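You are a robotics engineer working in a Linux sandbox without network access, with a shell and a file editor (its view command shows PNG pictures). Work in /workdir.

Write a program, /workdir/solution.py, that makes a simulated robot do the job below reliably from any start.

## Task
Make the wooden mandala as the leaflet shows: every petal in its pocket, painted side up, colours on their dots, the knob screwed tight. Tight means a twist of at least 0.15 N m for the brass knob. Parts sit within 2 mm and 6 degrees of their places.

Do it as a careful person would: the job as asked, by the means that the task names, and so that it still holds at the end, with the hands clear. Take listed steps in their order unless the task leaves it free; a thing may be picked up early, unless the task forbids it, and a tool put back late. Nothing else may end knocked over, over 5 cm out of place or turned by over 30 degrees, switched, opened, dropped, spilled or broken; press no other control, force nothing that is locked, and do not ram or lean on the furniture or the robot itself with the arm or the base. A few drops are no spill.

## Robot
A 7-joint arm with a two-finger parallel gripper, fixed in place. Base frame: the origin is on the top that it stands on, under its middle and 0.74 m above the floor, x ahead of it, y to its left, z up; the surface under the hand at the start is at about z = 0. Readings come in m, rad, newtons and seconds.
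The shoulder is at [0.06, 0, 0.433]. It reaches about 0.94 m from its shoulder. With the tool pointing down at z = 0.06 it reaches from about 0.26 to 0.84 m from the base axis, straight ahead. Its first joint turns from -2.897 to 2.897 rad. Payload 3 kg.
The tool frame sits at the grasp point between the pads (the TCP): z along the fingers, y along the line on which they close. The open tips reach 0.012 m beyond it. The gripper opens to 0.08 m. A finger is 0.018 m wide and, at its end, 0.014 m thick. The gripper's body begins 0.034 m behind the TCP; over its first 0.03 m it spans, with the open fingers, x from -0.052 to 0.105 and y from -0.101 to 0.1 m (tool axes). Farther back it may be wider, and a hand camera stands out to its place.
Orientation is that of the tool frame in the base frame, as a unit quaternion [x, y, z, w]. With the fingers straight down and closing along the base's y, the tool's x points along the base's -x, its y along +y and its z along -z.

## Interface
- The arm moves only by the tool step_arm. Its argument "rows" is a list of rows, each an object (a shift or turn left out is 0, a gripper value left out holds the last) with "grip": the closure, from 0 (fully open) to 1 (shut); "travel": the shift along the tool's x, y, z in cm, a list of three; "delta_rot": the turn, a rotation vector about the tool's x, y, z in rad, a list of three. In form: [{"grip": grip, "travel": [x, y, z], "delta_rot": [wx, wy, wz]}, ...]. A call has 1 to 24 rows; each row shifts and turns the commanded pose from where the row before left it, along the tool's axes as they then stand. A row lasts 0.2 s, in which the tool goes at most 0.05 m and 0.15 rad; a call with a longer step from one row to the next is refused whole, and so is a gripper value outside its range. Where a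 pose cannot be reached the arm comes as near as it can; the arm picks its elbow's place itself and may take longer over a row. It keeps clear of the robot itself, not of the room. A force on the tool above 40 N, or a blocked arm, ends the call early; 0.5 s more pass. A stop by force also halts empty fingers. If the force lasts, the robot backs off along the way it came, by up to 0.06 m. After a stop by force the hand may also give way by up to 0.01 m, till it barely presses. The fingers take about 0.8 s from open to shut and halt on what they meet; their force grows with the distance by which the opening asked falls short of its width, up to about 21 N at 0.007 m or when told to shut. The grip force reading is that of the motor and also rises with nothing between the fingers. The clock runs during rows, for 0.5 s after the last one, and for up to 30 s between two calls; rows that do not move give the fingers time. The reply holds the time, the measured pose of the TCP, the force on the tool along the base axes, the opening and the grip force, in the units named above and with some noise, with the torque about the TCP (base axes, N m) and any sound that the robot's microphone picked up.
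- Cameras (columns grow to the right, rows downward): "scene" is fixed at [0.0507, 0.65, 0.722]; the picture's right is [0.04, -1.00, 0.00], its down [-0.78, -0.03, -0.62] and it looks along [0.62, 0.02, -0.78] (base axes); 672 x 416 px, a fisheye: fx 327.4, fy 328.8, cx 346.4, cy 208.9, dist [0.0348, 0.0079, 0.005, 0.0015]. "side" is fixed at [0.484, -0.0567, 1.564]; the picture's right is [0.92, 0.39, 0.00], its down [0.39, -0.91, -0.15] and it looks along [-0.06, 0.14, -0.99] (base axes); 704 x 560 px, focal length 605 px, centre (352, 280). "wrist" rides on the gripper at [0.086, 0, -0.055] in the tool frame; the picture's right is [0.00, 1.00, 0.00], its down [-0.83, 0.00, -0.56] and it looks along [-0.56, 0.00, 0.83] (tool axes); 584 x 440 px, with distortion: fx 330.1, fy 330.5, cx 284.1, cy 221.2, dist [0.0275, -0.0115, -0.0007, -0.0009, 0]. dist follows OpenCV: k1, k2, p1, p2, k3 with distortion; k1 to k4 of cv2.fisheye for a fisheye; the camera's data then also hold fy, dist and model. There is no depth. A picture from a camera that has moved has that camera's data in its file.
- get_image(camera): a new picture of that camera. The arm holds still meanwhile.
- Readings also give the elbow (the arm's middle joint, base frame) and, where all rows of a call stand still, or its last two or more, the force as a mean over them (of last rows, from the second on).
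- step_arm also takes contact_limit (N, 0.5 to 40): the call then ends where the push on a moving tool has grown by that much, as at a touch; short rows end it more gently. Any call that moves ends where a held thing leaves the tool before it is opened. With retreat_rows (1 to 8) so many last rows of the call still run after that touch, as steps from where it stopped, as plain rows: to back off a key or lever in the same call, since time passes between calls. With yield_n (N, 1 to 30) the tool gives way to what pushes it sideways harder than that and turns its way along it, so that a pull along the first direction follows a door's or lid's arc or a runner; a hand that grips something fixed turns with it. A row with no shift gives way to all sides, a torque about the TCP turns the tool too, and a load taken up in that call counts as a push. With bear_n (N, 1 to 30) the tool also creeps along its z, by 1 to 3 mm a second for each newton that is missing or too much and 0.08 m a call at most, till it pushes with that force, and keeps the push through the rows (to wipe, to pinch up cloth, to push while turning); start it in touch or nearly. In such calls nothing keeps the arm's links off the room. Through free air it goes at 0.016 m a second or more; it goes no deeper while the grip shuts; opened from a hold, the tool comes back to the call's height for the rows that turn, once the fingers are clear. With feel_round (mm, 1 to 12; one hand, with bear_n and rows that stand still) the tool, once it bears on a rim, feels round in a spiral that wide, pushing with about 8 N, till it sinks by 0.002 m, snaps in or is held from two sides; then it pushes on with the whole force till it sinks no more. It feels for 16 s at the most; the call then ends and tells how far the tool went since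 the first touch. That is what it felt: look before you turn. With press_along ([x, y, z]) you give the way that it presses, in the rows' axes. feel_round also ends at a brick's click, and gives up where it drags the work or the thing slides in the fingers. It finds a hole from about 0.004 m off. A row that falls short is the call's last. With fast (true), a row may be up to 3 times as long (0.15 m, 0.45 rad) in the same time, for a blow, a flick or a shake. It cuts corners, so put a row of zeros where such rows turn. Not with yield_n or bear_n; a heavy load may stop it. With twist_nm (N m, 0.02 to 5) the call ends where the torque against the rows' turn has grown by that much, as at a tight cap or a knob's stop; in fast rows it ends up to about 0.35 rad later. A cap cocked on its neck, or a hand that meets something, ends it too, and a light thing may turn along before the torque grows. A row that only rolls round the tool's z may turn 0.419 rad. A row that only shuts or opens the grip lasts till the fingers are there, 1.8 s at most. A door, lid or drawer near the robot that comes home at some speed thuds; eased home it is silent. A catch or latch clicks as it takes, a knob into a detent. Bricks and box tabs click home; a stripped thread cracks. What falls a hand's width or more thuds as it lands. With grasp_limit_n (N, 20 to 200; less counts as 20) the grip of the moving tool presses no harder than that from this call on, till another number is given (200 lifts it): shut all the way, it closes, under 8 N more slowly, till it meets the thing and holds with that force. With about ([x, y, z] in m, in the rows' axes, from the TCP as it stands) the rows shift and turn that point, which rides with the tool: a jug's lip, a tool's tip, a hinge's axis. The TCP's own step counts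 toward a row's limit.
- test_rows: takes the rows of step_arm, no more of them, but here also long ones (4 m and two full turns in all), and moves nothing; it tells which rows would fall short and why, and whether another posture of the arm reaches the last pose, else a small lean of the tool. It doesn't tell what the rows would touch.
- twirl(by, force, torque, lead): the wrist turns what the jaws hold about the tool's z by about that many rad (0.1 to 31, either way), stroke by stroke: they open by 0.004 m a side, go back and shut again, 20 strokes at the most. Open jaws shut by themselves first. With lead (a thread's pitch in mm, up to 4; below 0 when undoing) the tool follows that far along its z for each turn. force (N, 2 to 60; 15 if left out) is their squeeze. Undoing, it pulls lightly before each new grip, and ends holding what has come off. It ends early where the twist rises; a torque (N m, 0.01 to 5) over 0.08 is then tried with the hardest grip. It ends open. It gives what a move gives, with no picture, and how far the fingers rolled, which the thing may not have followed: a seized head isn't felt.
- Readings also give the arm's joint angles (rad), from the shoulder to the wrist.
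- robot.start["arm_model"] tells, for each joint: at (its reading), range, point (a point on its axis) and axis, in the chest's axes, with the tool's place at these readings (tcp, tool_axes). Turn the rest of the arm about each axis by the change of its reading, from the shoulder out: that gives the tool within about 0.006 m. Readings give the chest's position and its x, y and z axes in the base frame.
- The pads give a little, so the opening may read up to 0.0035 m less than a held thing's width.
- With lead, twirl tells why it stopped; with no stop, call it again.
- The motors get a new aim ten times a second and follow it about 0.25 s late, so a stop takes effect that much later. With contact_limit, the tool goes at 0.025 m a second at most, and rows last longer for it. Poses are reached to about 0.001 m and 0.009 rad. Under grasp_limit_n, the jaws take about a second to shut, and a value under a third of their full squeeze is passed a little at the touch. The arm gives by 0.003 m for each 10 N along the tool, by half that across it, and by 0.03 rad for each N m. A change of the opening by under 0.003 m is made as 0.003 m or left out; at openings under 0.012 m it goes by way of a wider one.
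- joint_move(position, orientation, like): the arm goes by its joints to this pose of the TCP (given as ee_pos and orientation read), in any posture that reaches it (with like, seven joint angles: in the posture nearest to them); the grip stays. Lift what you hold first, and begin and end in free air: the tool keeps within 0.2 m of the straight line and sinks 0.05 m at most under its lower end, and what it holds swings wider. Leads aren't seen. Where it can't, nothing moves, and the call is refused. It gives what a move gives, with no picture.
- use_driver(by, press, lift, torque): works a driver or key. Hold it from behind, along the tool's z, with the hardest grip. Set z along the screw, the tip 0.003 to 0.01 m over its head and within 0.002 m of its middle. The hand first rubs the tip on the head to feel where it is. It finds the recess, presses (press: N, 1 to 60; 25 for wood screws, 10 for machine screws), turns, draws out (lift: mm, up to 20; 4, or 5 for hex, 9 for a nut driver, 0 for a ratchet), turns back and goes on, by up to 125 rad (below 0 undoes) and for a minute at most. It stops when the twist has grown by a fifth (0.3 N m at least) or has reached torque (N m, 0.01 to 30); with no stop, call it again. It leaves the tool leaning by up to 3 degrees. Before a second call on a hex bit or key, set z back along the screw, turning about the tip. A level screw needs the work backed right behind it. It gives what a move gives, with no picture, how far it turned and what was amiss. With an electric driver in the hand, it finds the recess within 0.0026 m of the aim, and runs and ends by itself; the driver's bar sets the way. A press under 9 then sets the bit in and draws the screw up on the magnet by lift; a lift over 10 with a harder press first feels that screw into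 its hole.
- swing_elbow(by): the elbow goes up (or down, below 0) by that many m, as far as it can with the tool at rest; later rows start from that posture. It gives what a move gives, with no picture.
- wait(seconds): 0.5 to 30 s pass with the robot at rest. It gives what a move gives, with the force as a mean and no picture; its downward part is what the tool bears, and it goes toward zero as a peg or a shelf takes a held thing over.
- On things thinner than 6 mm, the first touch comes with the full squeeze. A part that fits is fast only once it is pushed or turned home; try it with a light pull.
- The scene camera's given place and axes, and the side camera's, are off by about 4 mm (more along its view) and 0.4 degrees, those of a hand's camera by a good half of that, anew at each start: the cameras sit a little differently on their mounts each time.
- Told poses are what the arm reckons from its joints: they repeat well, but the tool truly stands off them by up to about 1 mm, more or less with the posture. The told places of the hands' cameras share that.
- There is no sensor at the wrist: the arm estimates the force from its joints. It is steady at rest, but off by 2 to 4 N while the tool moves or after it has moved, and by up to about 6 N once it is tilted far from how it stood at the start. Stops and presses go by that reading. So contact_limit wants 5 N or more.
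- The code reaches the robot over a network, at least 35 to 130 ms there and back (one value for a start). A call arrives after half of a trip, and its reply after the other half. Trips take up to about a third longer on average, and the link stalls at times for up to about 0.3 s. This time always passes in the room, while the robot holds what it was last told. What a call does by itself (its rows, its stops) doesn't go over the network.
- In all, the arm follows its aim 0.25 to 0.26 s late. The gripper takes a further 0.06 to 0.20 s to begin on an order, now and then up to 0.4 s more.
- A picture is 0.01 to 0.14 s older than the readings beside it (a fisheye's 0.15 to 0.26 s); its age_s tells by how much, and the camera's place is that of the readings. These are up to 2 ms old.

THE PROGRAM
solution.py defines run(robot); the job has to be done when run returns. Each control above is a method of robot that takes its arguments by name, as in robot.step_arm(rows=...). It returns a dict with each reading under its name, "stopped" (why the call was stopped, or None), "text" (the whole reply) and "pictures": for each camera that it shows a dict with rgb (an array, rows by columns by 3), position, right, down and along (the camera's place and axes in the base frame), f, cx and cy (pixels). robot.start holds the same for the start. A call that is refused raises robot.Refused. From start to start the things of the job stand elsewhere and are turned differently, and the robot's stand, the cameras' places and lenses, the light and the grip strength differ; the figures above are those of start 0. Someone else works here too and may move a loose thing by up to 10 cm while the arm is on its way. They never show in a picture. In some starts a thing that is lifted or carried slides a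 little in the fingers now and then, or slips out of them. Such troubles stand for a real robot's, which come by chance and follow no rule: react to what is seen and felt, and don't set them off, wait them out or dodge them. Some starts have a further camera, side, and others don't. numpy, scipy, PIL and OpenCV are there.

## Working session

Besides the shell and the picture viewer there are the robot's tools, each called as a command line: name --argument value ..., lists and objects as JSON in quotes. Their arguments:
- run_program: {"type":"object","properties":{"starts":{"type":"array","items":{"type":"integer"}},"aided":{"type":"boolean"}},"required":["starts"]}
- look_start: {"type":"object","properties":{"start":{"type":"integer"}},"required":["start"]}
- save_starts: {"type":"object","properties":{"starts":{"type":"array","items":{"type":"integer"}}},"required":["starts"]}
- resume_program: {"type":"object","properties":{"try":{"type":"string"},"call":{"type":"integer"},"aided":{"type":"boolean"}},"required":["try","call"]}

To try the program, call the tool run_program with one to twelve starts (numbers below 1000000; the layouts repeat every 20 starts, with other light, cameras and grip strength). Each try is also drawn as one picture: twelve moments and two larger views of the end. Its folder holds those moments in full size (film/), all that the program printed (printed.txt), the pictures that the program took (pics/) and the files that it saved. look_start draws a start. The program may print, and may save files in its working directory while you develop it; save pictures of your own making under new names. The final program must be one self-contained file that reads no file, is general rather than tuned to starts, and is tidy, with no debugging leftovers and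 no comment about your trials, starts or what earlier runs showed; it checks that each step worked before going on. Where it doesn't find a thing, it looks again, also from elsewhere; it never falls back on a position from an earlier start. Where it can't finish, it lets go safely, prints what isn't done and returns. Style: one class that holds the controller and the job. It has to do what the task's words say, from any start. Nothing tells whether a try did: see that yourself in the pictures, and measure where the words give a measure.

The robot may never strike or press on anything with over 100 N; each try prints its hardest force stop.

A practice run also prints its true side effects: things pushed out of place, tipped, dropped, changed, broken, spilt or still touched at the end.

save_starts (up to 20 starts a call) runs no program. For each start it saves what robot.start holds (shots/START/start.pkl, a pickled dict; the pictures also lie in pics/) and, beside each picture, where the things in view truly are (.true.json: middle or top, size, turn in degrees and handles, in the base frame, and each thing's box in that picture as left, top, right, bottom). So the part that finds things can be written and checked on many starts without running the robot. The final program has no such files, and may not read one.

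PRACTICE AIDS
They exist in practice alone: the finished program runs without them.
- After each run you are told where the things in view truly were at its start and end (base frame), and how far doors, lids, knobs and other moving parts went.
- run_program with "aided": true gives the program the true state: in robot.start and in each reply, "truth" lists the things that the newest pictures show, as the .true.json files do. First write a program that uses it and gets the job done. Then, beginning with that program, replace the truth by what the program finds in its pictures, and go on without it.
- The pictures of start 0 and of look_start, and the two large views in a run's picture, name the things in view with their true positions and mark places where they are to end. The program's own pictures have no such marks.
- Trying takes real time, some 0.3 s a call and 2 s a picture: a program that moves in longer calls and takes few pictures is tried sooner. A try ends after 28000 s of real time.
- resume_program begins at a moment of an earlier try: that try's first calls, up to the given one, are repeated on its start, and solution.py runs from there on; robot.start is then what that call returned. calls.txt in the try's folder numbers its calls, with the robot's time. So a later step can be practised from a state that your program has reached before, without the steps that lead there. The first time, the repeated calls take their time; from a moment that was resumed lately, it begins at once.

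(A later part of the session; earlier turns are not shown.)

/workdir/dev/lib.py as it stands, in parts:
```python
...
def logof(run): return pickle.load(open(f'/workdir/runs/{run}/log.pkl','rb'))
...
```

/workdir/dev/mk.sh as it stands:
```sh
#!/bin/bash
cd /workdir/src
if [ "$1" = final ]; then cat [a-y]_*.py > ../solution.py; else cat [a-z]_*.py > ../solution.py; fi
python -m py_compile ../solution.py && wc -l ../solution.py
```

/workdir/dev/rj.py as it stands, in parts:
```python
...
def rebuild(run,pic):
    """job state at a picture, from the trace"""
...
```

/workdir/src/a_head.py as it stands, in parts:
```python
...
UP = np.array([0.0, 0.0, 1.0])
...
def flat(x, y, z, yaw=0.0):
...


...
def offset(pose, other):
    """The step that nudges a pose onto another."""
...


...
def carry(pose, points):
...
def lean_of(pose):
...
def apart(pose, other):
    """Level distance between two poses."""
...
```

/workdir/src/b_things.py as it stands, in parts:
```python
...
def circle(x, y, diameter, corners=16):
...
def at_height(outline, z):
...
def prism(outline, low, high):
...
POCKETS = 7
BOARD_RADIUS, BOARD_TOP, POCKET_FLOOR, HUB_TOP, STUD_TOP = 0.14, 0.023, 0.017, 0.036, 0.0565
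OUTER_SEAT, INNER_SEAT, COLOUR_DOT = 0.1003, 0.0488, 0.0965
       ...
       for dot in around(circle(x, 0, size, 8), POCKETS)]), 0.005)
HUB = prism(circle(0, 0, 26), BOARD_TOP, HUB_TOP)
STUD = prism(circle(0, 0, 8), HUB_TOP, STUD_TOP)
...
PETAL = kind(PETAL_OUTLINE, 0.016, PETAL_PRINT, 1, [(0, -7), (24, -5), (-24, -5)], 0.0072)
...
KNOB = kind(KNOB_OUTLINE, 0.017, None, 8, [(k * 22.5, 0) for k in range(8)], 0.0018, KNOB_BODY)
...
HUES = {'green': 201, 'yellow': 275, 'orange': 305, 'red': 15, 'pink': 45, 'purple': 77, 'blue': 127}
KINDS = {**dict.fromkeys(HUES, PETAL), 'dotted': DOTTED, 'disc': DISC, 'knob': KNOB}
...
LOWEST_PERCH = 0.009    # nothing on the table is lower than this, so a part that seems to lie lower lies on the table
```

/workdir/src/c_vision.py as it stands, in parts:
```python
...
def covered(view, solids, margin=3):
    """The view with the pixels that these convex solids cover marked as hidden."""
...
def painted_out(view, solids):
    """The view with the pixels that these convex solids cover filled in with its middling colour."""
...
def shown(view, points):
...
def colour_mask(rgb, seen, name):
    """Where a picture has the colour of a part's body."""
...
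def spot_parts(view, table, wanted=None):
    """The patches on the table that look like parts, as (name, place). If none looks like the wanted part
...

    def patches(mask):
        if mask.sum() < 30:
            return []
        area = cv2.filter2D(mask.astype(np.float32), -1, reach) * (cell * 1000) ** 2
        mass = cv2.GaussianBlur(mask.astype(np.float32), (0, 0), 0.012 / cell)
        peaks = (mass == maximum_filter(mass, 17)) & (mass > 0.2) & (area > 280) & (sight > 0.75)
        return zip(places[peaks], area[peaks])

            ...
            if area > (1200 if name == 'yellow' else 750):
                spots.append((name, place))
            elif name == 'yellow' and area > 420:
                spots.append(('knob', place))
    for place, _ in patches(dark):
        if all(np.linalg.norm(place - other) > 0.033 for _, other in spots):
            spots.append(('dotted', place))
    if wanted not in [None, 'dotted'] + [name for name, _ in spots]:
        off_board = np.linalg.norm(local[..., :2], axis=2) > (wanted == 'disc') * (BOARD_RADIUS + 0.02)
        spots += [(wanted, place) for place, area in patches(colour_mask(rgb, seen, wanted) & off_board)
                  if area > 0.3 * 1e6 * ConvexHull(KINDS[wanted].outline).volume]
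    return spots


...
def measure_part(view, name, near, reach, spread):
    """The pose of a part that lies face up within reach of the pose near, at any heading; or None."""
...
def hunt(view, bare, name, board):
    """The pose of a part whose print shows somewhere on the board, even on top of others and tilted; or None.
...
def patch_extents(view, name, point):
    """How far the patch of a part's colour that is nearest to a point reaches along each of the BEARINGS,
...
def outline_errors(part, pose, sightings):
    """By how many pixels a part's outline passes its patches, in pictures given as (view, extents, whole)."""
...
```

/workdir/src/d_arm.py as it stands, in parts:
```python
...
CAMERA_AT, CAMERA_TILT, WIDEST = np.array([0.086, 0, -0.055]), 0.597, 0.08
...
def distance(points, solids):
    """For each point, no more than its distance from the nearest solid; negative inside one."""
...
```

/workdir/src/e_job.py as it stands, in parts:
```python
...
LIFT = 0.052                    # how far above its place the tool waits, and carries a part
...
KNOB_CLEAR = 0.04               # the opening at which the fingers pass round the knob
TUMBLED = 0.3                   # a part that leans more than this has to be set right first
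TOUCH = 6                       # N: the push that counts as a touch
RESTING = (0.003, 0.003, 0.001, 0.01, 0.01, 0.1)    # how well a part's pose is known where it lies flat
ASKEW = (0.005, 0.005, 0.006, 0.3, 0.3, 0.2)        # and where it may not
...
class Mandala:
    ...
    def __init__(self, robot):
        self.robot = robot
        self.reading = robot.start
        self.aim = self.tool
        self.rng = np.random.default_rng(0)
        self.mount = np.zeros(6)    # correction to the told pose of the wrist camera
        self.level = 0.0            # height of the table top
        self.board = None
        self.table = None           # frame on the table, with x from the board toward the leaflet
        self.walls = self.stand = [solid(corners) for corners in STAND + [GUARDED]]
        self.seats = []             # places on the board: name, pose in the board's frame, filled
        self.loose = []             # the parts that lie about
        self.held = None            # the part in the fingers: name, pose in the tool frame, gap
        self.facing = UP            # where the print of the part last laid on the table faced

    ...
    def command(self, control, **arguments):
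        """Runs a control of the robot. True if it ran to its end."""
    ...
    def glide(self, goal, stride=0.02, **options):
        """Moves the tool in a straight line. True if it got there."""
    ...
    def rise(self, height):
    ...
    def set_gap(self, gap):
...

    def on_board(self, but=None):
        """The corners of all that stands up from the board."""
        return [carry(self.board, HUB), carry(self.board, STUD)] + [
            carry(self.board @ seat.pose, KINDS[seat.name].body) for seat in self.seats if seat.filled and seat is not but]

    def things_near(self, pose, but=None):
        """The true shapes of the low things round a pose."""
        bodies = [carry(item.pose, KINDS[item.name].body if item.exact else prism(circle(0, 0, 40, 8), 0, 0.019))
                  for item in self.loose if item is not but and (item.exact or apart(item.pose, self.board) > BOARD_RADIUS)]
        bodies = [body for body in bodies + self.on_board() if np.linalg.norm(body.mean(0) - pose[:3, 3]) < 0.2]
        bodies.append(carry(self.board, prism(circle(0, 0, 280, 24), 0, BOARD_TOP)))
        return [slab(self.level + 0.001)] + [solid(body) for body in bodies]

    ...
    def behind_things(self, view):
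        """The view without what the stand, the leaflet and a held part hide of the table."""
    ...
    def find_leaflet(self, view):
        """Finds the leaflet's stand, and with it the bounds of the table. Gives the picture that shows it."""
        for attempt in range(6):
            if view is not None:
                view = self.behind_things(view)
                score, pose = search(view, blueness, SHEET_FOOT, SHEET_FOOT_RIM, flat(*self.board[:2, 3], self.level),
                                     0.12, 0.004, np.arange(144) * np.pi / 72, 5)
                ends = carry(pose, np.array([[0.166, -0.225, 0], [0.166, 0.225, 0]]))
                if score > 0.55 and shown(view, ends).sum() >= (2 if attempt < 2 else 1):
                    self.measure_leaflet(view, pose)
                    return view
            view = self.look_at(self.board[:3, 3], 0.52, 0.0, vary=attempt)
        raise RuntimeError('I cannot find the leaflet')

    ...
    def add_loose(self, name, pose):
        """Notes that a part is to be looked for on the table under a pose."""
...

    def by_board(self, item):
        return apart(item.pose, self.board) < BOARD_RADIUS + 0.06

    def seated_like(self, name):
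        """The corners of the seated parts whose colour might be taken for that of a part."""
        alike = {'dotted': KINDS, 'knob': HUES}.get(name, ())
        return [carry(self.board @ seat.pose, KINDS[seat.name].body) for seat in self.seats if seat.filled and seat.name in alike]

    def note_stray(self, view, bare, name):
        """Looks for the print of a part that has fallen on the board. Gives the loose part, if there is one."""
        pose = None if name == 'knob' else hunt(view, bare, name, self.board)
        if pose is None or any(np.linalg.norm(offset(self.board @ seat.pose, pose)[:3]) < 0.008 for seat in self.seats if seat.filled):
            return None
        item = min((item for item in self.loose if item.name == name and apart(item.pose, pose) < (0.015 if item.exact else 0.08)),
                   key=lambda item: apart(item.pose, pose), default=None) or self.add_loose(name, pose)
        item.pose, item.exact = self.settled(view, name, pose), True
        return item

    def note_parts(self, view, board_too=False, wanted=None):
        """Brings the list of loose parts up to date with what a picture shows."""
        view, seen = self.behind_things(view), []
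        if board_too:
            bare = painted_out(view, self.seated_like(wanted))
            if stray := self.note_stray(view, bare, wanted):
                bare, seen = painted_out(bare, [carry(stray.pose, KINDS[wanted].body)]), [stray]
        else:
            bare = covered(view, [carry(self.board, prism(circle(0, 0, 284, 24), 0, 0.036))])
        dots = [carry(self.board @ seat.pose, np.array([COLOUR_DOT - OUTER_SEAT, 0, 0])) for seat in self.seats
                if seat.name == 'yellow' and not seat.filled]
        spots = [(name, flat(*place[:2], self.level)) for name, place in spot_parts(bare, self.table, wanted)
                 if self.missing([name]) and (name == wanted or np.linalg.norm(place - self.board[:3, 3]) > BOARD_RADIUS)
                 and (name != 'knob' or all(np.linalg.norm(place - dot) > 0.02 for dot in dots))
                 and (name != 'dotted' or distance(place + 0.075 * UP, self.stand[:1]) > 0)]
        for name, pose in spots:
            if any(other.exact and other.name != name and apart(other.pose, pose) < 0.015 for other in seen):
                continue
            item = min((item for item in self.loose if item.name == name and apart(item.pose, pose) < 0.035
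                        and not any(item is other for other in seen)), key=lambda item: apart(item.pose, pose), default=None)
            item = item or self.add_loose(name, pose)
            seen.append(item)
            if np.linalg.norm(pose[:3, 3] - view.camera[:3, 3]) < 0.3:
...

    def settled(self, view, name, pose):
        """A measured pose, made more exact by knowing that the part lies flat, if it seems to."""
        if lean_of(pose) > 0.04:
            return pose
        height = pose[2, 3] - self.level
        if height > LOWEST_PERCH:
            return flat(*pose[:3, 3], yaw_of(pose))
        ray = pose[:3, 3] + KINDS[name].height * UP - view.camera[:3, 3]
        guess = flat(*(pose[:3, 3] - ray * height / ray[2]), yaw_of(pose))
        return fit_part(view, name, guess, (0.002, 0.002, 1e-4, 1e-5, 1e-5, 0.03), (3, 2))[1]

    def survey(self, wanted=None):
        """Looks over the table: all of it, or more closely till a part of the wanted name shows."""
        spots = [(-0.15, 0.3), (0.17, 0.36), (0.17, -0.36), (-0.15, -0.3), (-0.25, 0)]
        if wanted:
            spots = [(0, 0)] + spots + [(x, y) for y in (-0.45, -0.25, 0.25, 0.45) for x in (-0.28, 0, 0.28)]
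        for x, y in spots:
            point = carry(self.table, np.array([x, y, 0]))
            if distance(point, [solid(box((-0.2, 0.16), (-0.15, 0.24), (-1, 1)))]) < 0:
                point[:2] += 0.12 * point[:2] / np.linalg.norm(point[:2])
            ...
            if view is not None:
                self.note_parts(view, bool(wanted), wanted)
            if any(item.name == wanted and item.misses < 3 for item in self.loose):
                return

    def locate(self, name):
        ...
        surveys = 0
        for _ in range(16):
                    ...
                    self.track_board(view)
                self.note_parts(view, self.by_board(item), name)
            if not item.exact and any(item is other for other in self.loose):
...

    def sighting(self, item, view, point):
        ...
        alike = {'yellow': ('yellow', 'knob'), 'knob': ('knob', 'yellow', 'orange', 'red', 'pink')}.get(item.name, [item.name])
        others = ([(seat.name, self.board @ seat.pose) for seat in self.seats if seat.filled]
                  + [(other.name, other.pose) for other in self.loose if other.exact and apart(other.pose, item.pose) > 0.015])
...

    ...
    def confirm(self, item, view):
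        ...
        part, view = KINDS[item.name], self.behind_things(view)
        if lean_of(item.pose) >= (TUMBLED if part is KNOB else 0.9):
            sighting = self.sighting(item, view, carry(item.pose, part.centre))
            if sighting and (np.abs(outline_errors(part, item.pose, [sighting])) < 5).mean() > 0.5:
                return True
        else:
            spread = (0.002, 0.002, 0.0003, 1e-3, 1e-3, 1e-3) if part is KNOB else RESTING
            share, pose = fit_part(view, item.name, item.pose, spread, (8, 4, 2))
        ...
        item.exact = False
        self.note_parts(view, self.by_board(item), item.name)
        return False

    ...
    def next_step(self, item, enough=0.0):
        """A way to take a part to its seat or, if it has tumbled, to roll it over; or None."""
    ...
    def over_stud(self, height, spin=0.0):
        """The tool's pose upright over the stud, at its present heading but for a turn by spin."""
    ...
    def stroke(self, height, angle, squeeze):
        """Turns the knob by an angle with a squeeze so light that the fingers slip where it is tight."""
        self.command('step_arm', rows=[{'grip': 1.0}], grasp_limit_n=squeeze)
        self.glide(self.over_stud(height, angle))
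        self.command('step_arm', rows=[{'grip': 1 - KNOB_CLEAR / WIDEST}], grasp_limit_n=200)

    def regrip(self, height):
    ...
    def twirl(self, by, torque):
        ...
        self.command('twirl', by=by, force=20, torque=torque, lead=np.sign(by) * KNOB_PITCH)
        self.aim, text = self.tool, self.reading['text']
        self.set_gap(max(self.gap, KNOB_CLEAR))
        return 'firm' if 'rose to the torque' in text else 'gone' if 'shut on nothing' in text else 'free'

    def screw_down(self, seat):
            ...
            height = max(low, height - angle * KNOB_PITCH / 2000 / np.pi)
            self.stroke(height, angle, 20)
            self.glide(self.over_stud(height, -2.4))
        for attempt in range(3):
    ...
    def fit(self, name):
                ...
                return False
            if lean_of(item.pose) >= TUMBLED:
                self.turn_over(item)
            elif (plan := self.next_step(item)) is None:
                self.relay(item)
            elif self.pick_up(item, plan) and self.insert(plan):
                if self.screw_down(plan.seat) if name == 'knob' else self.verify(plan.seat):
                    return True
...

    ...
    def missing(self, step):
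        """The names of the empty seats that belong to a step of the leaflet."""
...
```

```bash
cd /workdir; python - <<'E'
def sub(path, old, new, count=1):
    s=open(path).read(); assert s.count(old)==count,(path,old,s.count(old)); open(path,'w').write(s.replace(old,new))
c='src/c_vision.py'; e='src/e_job.py'; d='src/d_arm.py'; z='src/z_debug.py'
s=open(e).read()
a=s.index('    def by_board(self, item):'); b=s.index('    def settled(self')
s=s[:a]+'''    def by_board(self, item):
        return apart(item.pose, self.board) < BOARD_RADIUS + 0.06

    def seated_at(self, pose):
        """Whether a measured pose is that of a part which is known to be in its seat."""
        return any(np.linalg.norm(offset(self.board @ seat.pose, pose)[:3]) < 0.008 for seat in self.seats if seat.filled)

    def note_stray(self, view, bare, name):
        """Looks for the print of a part that has fallen on the board. Gives the loose part, if there is one."""
        pose = None if name == 'knob' else hunt(view, bare, name, self.board)
        if pose is None or self.seated_at(pose):
            return None
        item = min((item for item in self.loose if item.name == name and apart(item.pose, pose) < (0.015 if item.exact else 0.08)),
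                   key=lambda item: apart(item.pose, pose), default=None) or self.add_loose(name, pose)
        item.pose, item.exact = self.settled(view, name, pose), True
        return item

    def spots(self, view, wanted):
        """The places on the table where a picture seems to show a loose part, as (name, pose)."""
        dots = [carry(self.board @ seat.pose, np.array([COLOUR_DOT - OUTER_SEAT, 0, 0])) for seat in self.seats
                if seat.name == 'yellow' and not seat.filled]
        return [(name, flat(*place[:2], self.level)) for name, place in spot_parts(view, self.table, wanted)
                if self.missing([name]) and (name == wanted or np.linalg.norm(place - self.board[:3, 3]) > BOARD_RADIUS)
                and (name != 'knob' or all(np.linalg.norm(place - dot) > 0.02 for dot in dots))
                and (name != 'dotted' or distance(place + 0.075 * UP, self.stand[:1]) > 0)]

    def note_parts(self, view, wanted=None, board_too=False):
        """Brings the list of loose parts up to date with a picture; on the board, only for the wanted part."""
        view = self.behind_things(view)
        alike = {'dotted': KINDS, 'knob': HUES}.get(wanted, ())
        bare = painted_out(view, [carry(self.board @ seat.pose, KINDS[seat.name].body)
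                                  for seat in self.seats if seat.filled and seat.name in alike])
        stray = board_too and self.note_stray(view, bare, wanted)
        seen = [stray] if stray else []
        bare = painted_out(bare, [carry(item.pose, KINDS[wanted].body) for item in seen])
        if not board_too or wanted == 'disc':
            bare = covered(bare, [carry(self.board, prism(circle(0, 0, 284, 24), 0, BOARD_TOP))] + self.on_board())
        for name, spot in self.spots(bare, wanted):
            near = np.linalg.norm(spot[:3, 3] - view.camera[:3, 3]) < 0.3
            exact = self.measure(view, name, spot) if near else None
            if any(other.exact and apart(other.pose, spot if exact is None else exact) < 0.015 for other in seen):
                continue
            item = min((item for item in self.loose if item.name == name and apart(item.pose, spot) < 0.035
                        and not any(item is other for other in seen)), key=lambda item: apart(item.pose, spot), default=None)
            item = item or self.add_loose(name, spot)
            seen.append(item)
            if exact is not None:
                item.pose, item.exact = exact, True
            elif near and (not item.exact or apart(item.pose, spot) > 0.015 + 0.015 * (lean_of(item.pose) > TUMBLED)):
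                item.pose, item.exact = spot, False

        def gone(item):
            ring = item.pose[:3, 3] + at_height(circle(0, 0, 50, 8), 0.01)
            return (any(other.exact and apart(other.pose, item.pose) < 0.012 for other in seen)
                    or shown(bare, ring).all() and apart(item.pose, view.camera) < 1.2 * view.camera[2, 3])
        self.loose = [item for item in self.loose if any(item is other for other in seen) or not gone(item)]

    def measure(self, view, name, spot):
        """The pose of a loose part that shows at a spot of the table, lying flat there, on the board or askew; or None."""
        eye = view.camera[:3, 3]
        raised = [(BOARD_TOP, ASKEW), (0.01, ASKEW), (0.035, ASKEW)] * bool(apart(spot, self.board) < BOARD_RADIUS + 0.04)
        for height, spread in [(0, RESTING)] + raised + [(0.006, ASKEW)]:
            place = eye + (spot[:3, 3] + 0.01 * UP - eye) * (1 - height / (eye[2] - self.level - 0.01))
            pose = measure_part(view, name, flat(*place[:2], self.level + height), 0.02, spread)
            if pose is not None and pose[2, 3] > self.level - 0.003 and not self.seated_at(pose):
                return self.settled(view, name, pose)
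        return None

'''+s[b:]
open(e,'w').write(s)
sub(e,"self.note_parts(view, bool(wanted), wanted)","self.note_parts(view, wanted, bool(wanted))")
sub(e,"self.note_parts(view, self.by_board(item), name)","self.note_parts(view, name, self.by_board(item))")
sub(e,"self.note_parts(view, self.by_board(item), item.name)","self.note_parts(view, item.name, self.by_board(item))")
sub(e,'''        view = self.behind_things(view)
        patch = patch_extents(covered(view, [carry(pose, KINDS[name].body) for name, pose in others if name in alike]),
                              item.name, point)
''','''        solids = [carry(pose, KINDS[name].body) for name, pose in others if name in alike]
        if item.name == 'disc':
            solids += [carry(self.board, BOARD_BODY)]
        view = self.behind_things(view)
        patch = patch_extents(covered(view, solids), item.name, point)
''')
sub(e,"[carry(self.board, prism(circle(0, 0, 284, 24), 0, BOARD_TOP))] + self.on_board()","[carry(self.board, BOARD_BODY)] + self.on_board()")
sub(e,"bodies.append(carry(self.board, prism(circle(0, 0, 280, 24), 0, BOARD_TOP)))","bodies.append(carry(self.board, BOARD_BODY))")
sub('src/b_things.py',"HUB = prism(","BOARD_BODY = prism(circle(0, 0, 280, 24), 0, BOARD_TOP)\nHUB = prism(")
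sub(e,'''        if lean_of(item.pose) >= (TUMBLED if part is KNOB else 0.9):
            sighting = self.sighting(item, view, carry(item.pose, part.centre))
            if sighting and (np.abs(outline_errors(part, item.pose, [sighting])) < 5).mean() > 0.5:
                return True
        else:
''','''        if lean_of(item.pose) >= TUMBLED:
            sighting = self.sighting(item, view, carry(item.pose, part.centre))
            if sighting and (np.abs(outline_errors(part, item.pose, [sighting])) < 5).mean() > 0.5:
                return True
        if lean_of(item.pose) < 1.0:
''')
sub(c,'''    def patches(mask):
''','''    def patches(mask, least_sight=0.75):
''')
sub(c,"(area > 280) & (sight > 0.75)","(area > 280) & (sight > least_sight)")
sub(c,'''        off_board = np.linalg.norm(local[..., :2], axis=2) > (wanted == 'disc') * (BOARD_RADIUS + 0.02)
        spots += [(wanted, place) for place, area in patches(colour_mask(rgb, seen, wanted) & off_board)
''','''        spots += [(wanted, place) for place, area in patches(colour_mask(rgb, seen, wanted), 0.4)
''')
# knob
sub(e,'''        """Turns the knob by an angle with a squeeze so light that the fingers slip where it is tight."""
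        self.command('step_arm', rows=[{'grip': 1.0}], grasp_limit_n=squeeze)
        self.glide(self.over_stud(height, angle))
        self.command('step_arm', rows=[{'grip': 1 - KNOB_CLEAR / WIDEST}], grasp_limit_n=200)
''','''        """Turns the knob by an angle, with a squeeze so light that the fingers slip where it is tight.
        False if it is not there."""
        self.command('step_arm', rows=[{'grip': 1.0}], grasp_limit_n=squeeze)
        there = self.gap > KNOB_LEAST
        if there:
            self.glide(self.over_stud(height, angle))
        self.command('step_arm', rows=[{'grip': 1 - KNOB_CLEAR / WIDEST}], grasp_limit_n=200)
        return there
''')
sub(e,'''        self.aim, text = self.tool, self.reading['text']
        self.set_gap(max(self.gap, KNOB_CLEAR))
        return 'firm' if 'rose to the torque' in text else 'gone' if 'shut on nothing' in text else 'free'
''','''        self.aim = self.tool
        state = 'gone' if self.gap < KNOB_LEAST else 'firm' if 'rose to the torque' in self.reading['text'] else 'free'
        self.set_gap(max(self.gap, KNOB_CLEAR))
        return state
''')
sub(e,'''            self.stroke(height, angle, 20)
''','''            if not self.stroke(height, angle, 20):
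                self.rise(LIFT)
                return False
''')
sub(e,"TUMBLED = 0.3 ","KNOB_LEAST = 0.018              # fingers that shut further than this do not have the knob\nTUMBLED = 0.3 ")
sub(e,'''            elif (plan := self.next_step(item)) is None:
''','''            elif name == 'knob' and item.pose[2, 3] > self.level + LOWEST_PERCH or (plan := self.next_step(item)) is None:
''')
E
grep -h "twirl" runs/034_*/trace.txt | sed 's/.*gap //' | cut -c1-200 | sed 's/mean force[^]]*]//' | awk '{$2=""; print}' | sed 's/rolled: [0-9.-]*//' | sort | uniq -c | sort -rn | head -20; grep -h "shut" runs/034_start13[0-9]/trace.txt | awk '$2>0.024 && $2<0.031 {print $2}' | sort | uniq -c
```

```text
      4 0.042  None ['', 'fingers ', 'strokes: 2']
      3 0.0422  None ['', 'fingers ', 'strokes: 2']
      2 0.0422  the twist at the wrist rose to the torque asked for ['', 'fingers ', 'strokes: 2', 'stopped: the twist at the wrist rose to the torque asked for'
      2 0.0418  None ['', 'fingers ', 'strokes: 2']
      1 0.0428  the twist at the wrist rose to the torque asked for ['', 'fingers ', 'strokes: 2', 'stopped: the twist at the wrist rose to the torque asked for'
      1 0.0425  the twist at the wrist rose to the torque asked for ['', 'fingers ', 'strokes: 2', 'stopped: the twist at the wrist rose to the torque asked for'
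      1 0.0422  the twist at the wrist rose to the torque asked for ['', 'fingers ', 'strokes: 2', 'stopped: the twist at the wrist rose to the torque asked fo
      1 0.0418  the twist at the wrist rose to the torque asked for ['', 'fingers ', 'strokes: 2', 'stopped: the twist at the wrist rose to the torque asked for']
      1 0.0416  the twist at the wrist rose to the torque asked for ['', 'stops so far: 1, the hardest at 40 N', 'fingers ', 'strokes: 2', 'stopped: the twist a
      1 0.0416  the twist at the wrist rose to the torque asked for ['', 'fingers ', 'strokes: 2', 'stopped: the twist at the wrist rose to the torque asked for']
      1 0.0415  the twist at the wrist rose to the torque asked for ['', 'fingers ', 'strokes: 3', 'stopped: the twist at the wrist rose to the torque asked for'
      1 0.0415  the twist at the wrist rose to the torque asked for ['', 'fingers ', 'strokes: 2', 'stopped: the twist at the wrist rose to the torque asked for']
      1 0.0415  the twist at the wrist rose to the torque asked for ['', 'fingers ', 'strokes: 2', 'stopped: the twist at the wrist rose to the torque asked for'
      1 0.0413  None ['', 'fingers ', 'strokes: 2']
      1 0.041  the twist at the wrist rose to the torque asked for ['', 'fingers ', 'strokes: 3', 'stopped: the twist at the wrist rose to the torque asked for']
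      2 0.0264
      6 0.0265
      5 0.0266
     11 0.0267
      7 0.0268
     21 0.0269
     14 0.027
      7 0.0271
     25 0.0272
      5 0.0273
     15 0.0274
     18 0.0275
      3 0.0276
```

```bash
cd /workdir; sed -i 's/^KNOB_LEAST = 0.018/KNOB_LEAST = 0.024/' src/e_job.py; dev/mk.sh; cd dev; export OMP_NUM_THREADS=1 OPENBLAS_NUM_THREADS=1; cat > h3.py <<'E'
from rj import *
def F(i): return f'{i.name}{"*"*i.exact}({i.pose[0,3]*1e3:.0f},{i.pose[1,3]*1e3:.0f},{i.pose[2,3]*1e3:.0f} l{np.degrees(lean_of(i.pose)):.0f})'
for run,name,pics in (('037_start221','disc',range(75,84)),('037_start229','dotted',(55,56,57,216,217,220,221)),('037_start230','knob',(95,96,97,111,112)),('036_start200','knob',(112,113,114)),('036_start201','disc',(79,80)),('036_start209','dotted',(61,101,102))):
    L=logof(run)
    for p in pics:
        j,v,t=rebuild((run,L),p); t0=time.time()
        j.note_parts(v,name,True)
        print(run,p,' '.join(map(F,j.loose)),f'{time.time()-t0:.1f}s',[(np.round(np.array(c)*1e3).tolist(),tl) for c,y,tl in stray(j,t,name)])
E
python h3.py
```

```text
1872 ../solution.py
037_start221 75 disc(430,-167,-0 l0) 0.9s [([431.0, -167.0, 6.0], 180)]
037_start221 76 disc(428,-166,-0 l0) 0.8s [([431.0, -167.0, 6.0], 180)]
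037_start221 77  0.8s [([431.0, -167.0, 6.0], 180)]
037_start221 78 knob(180,-224,-0 l0) disc(428,-164,-0 l0) 0.8s [([431.0, -167.0, 6.0], 180)]
037_start221 79  0.8s [([431.0, -167.0, 6.0], 180)]
037_start221 80 knob(180,-224,-0 l0) disc(428,-164,-0 l0) 0.8s [([431.0, -167.0, 6.0], 180)]
037_start221 81  0.8s [([431.0, -167.0, 6.0], 180)]
037_start221 82 knob(180,-224,-0 l0) disc(428,-164,-0 l0) 0.8s [([431.0, -167.0, 6.0], 180)]
037_start221 83 knob*(179,-225,-0 l0) 0.9s [([431.0, -167.0, 6.0], 180)]
037_start229 55 dotted(327,222,-0 l0) 1.7s [([343.0, 214.0, 38.0], 50)]
037_start229 56 dotted(332,217,-0 l0) dotted(424,342,-0 l0) 1.7s [([343.0, 214.0, 38.0], 50)]
037_start229 57 dotted(331,217,-0 l0) dotted(421,345,-0 l0) 1.7s [([343.0, 214.0, 38.0], 50)]
037_start229 216 dotted(312,167,-0 l0) dotted(324,232,-0 l0) dotted(364,347,-0 l0) dotted(212,352,-0 l0) 2.6s [([349.0, 212.0, 39.0], 52)]
037_start229 217 dotted*(224,360,9 l0) dotted(442,177,-0 l0) dotted(304,200,-0 l0) dotted(372,352,-0 l0) 2.5s [([349.0, 212.0, 39.0], 52)]
037_start229 220 dotted(322,235,-0 l0) dotted*(365,369,-0 l0) 1.2s [([349.0, 212.0, 39.0], 52)]
037_start229 221 dotted(337,215,-0 l0) dotted(379,217,-0 l0) dotted*(365,369,-0 l0) dotted*(206,368,-0 l0) 1.8s [([349.0, 212.0, 39.0], 52)]
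037_start230 95 knob(210,-378,0 l0) 0.3s [([211.0, -370.0, 37.0], 32)]
037_start230 96 knob(217,-355,0 l0) 0.3s [([211.0, -370.0, 37.0], 32)]
037_start230 97 knob(209,-390,0 l0) 0.4s [([211.0, -370.0, 37.0], 32)]
037_start230 111 knob(349,-259,0 l0) 0.4s [([351.0, -252.0, 37.0], 90)]
037_start230 112 knob(372,-254,0 l0) 0.4s [([351.0, -252.0, 37.0], 90)]
036_start200 112 knob(466,100,-0 l0) 0.3s [([457.0, 100.0, 38.0], 34)]
036_start200 113 knob(443,106,-0 l0) 0.3s [([457.0, 100.0, 38.0], 34)]
036_start200 114 knob*(456,102,35 l0) 0.3s [([457.0, 100.0, 38.0], 34)]
036_start201 79 disc*(320,-8,46 l24) 0.7s [([321.0, -7.0, 52.0], 24)]
036_start201 80 disc*(320,-8,46 l24) 0.8s [([321.0, -7.0, 52.0], 24)]
036_start209 61 dotted*(259,128,23 l0) dotted(312,180,-0 l0) 1.7s [([258.0, 128.0, 33.0], 0), ([272.0, 132.0, 79.0], 1)]
036_start209 101 dotted*(253,129,23 l0) dotted(272,118,-0 l0) 1.3s [([253.0, 130.0, 33.0], 0), ([270.0, 117.0, 34.0], 94)]
036_start209 102 dotted*(253,130,23 l0) 0.7s [([253.0, 130.0, 33.0], 0), ([270.0, 117.0, 34.0], 94)]
```

```bash
cd /workdir; python - <<'E'
def sub(path, old, new, count=1):
    s=open(path).read(); assert s.count(old)==count,(path,old,s.count(old)); open(path,'w').write(s.replace(old,new))
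e='src/e_job.py'
sub(e,'''        alike = {'dotted': KINDS, 'knob': HUES}.get(wanted, ())
        bare = painted_out(view, [carry(self.board @ seat.pose, KINDS[seat.name].body)
                                  for seat in self.seats if seat.filled and seat.name in alike])
''','''        petals = [carry(self.board @ seat.pose, PETAL.body) for seat in self.seats[:POCKETS] if seat.filled]
        bare = painted_out(view, {'dotted': self.on_board(), 'knob': petals}.get(wanted, []))
''')
sub(e,'''    def on_board(self, but=None):''','''    def on_board(self):''')
sub(e,''' for seat in self.seats if seat.filled and seat is not but]''',''' for seat in self.seats if seat.filled]''')
E
grep -n "on_board(" src/e_job.py | cut -c1-140; dev/mk.sh
```

```text
157:    def on_board(self):
166:        bodies = [body for body in bodies + self.on_board() if np.linalg.norm(body.mean(0) - pose[:3, 3]) < 0.2]
284:        view = covered(self.behind_things(view), self.on_board())
358:            clear = covered(self.behind_things(view), self.on_board(), 8)
421:        bare = painted_out(view, {'dotted': self.on_board(), 'knob': petals}.get(wanted, []))
426:            bare = covered(bare, [carry(self.board, BOARD_BODY)] + self.on_board())
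1871 ../solution.py
```

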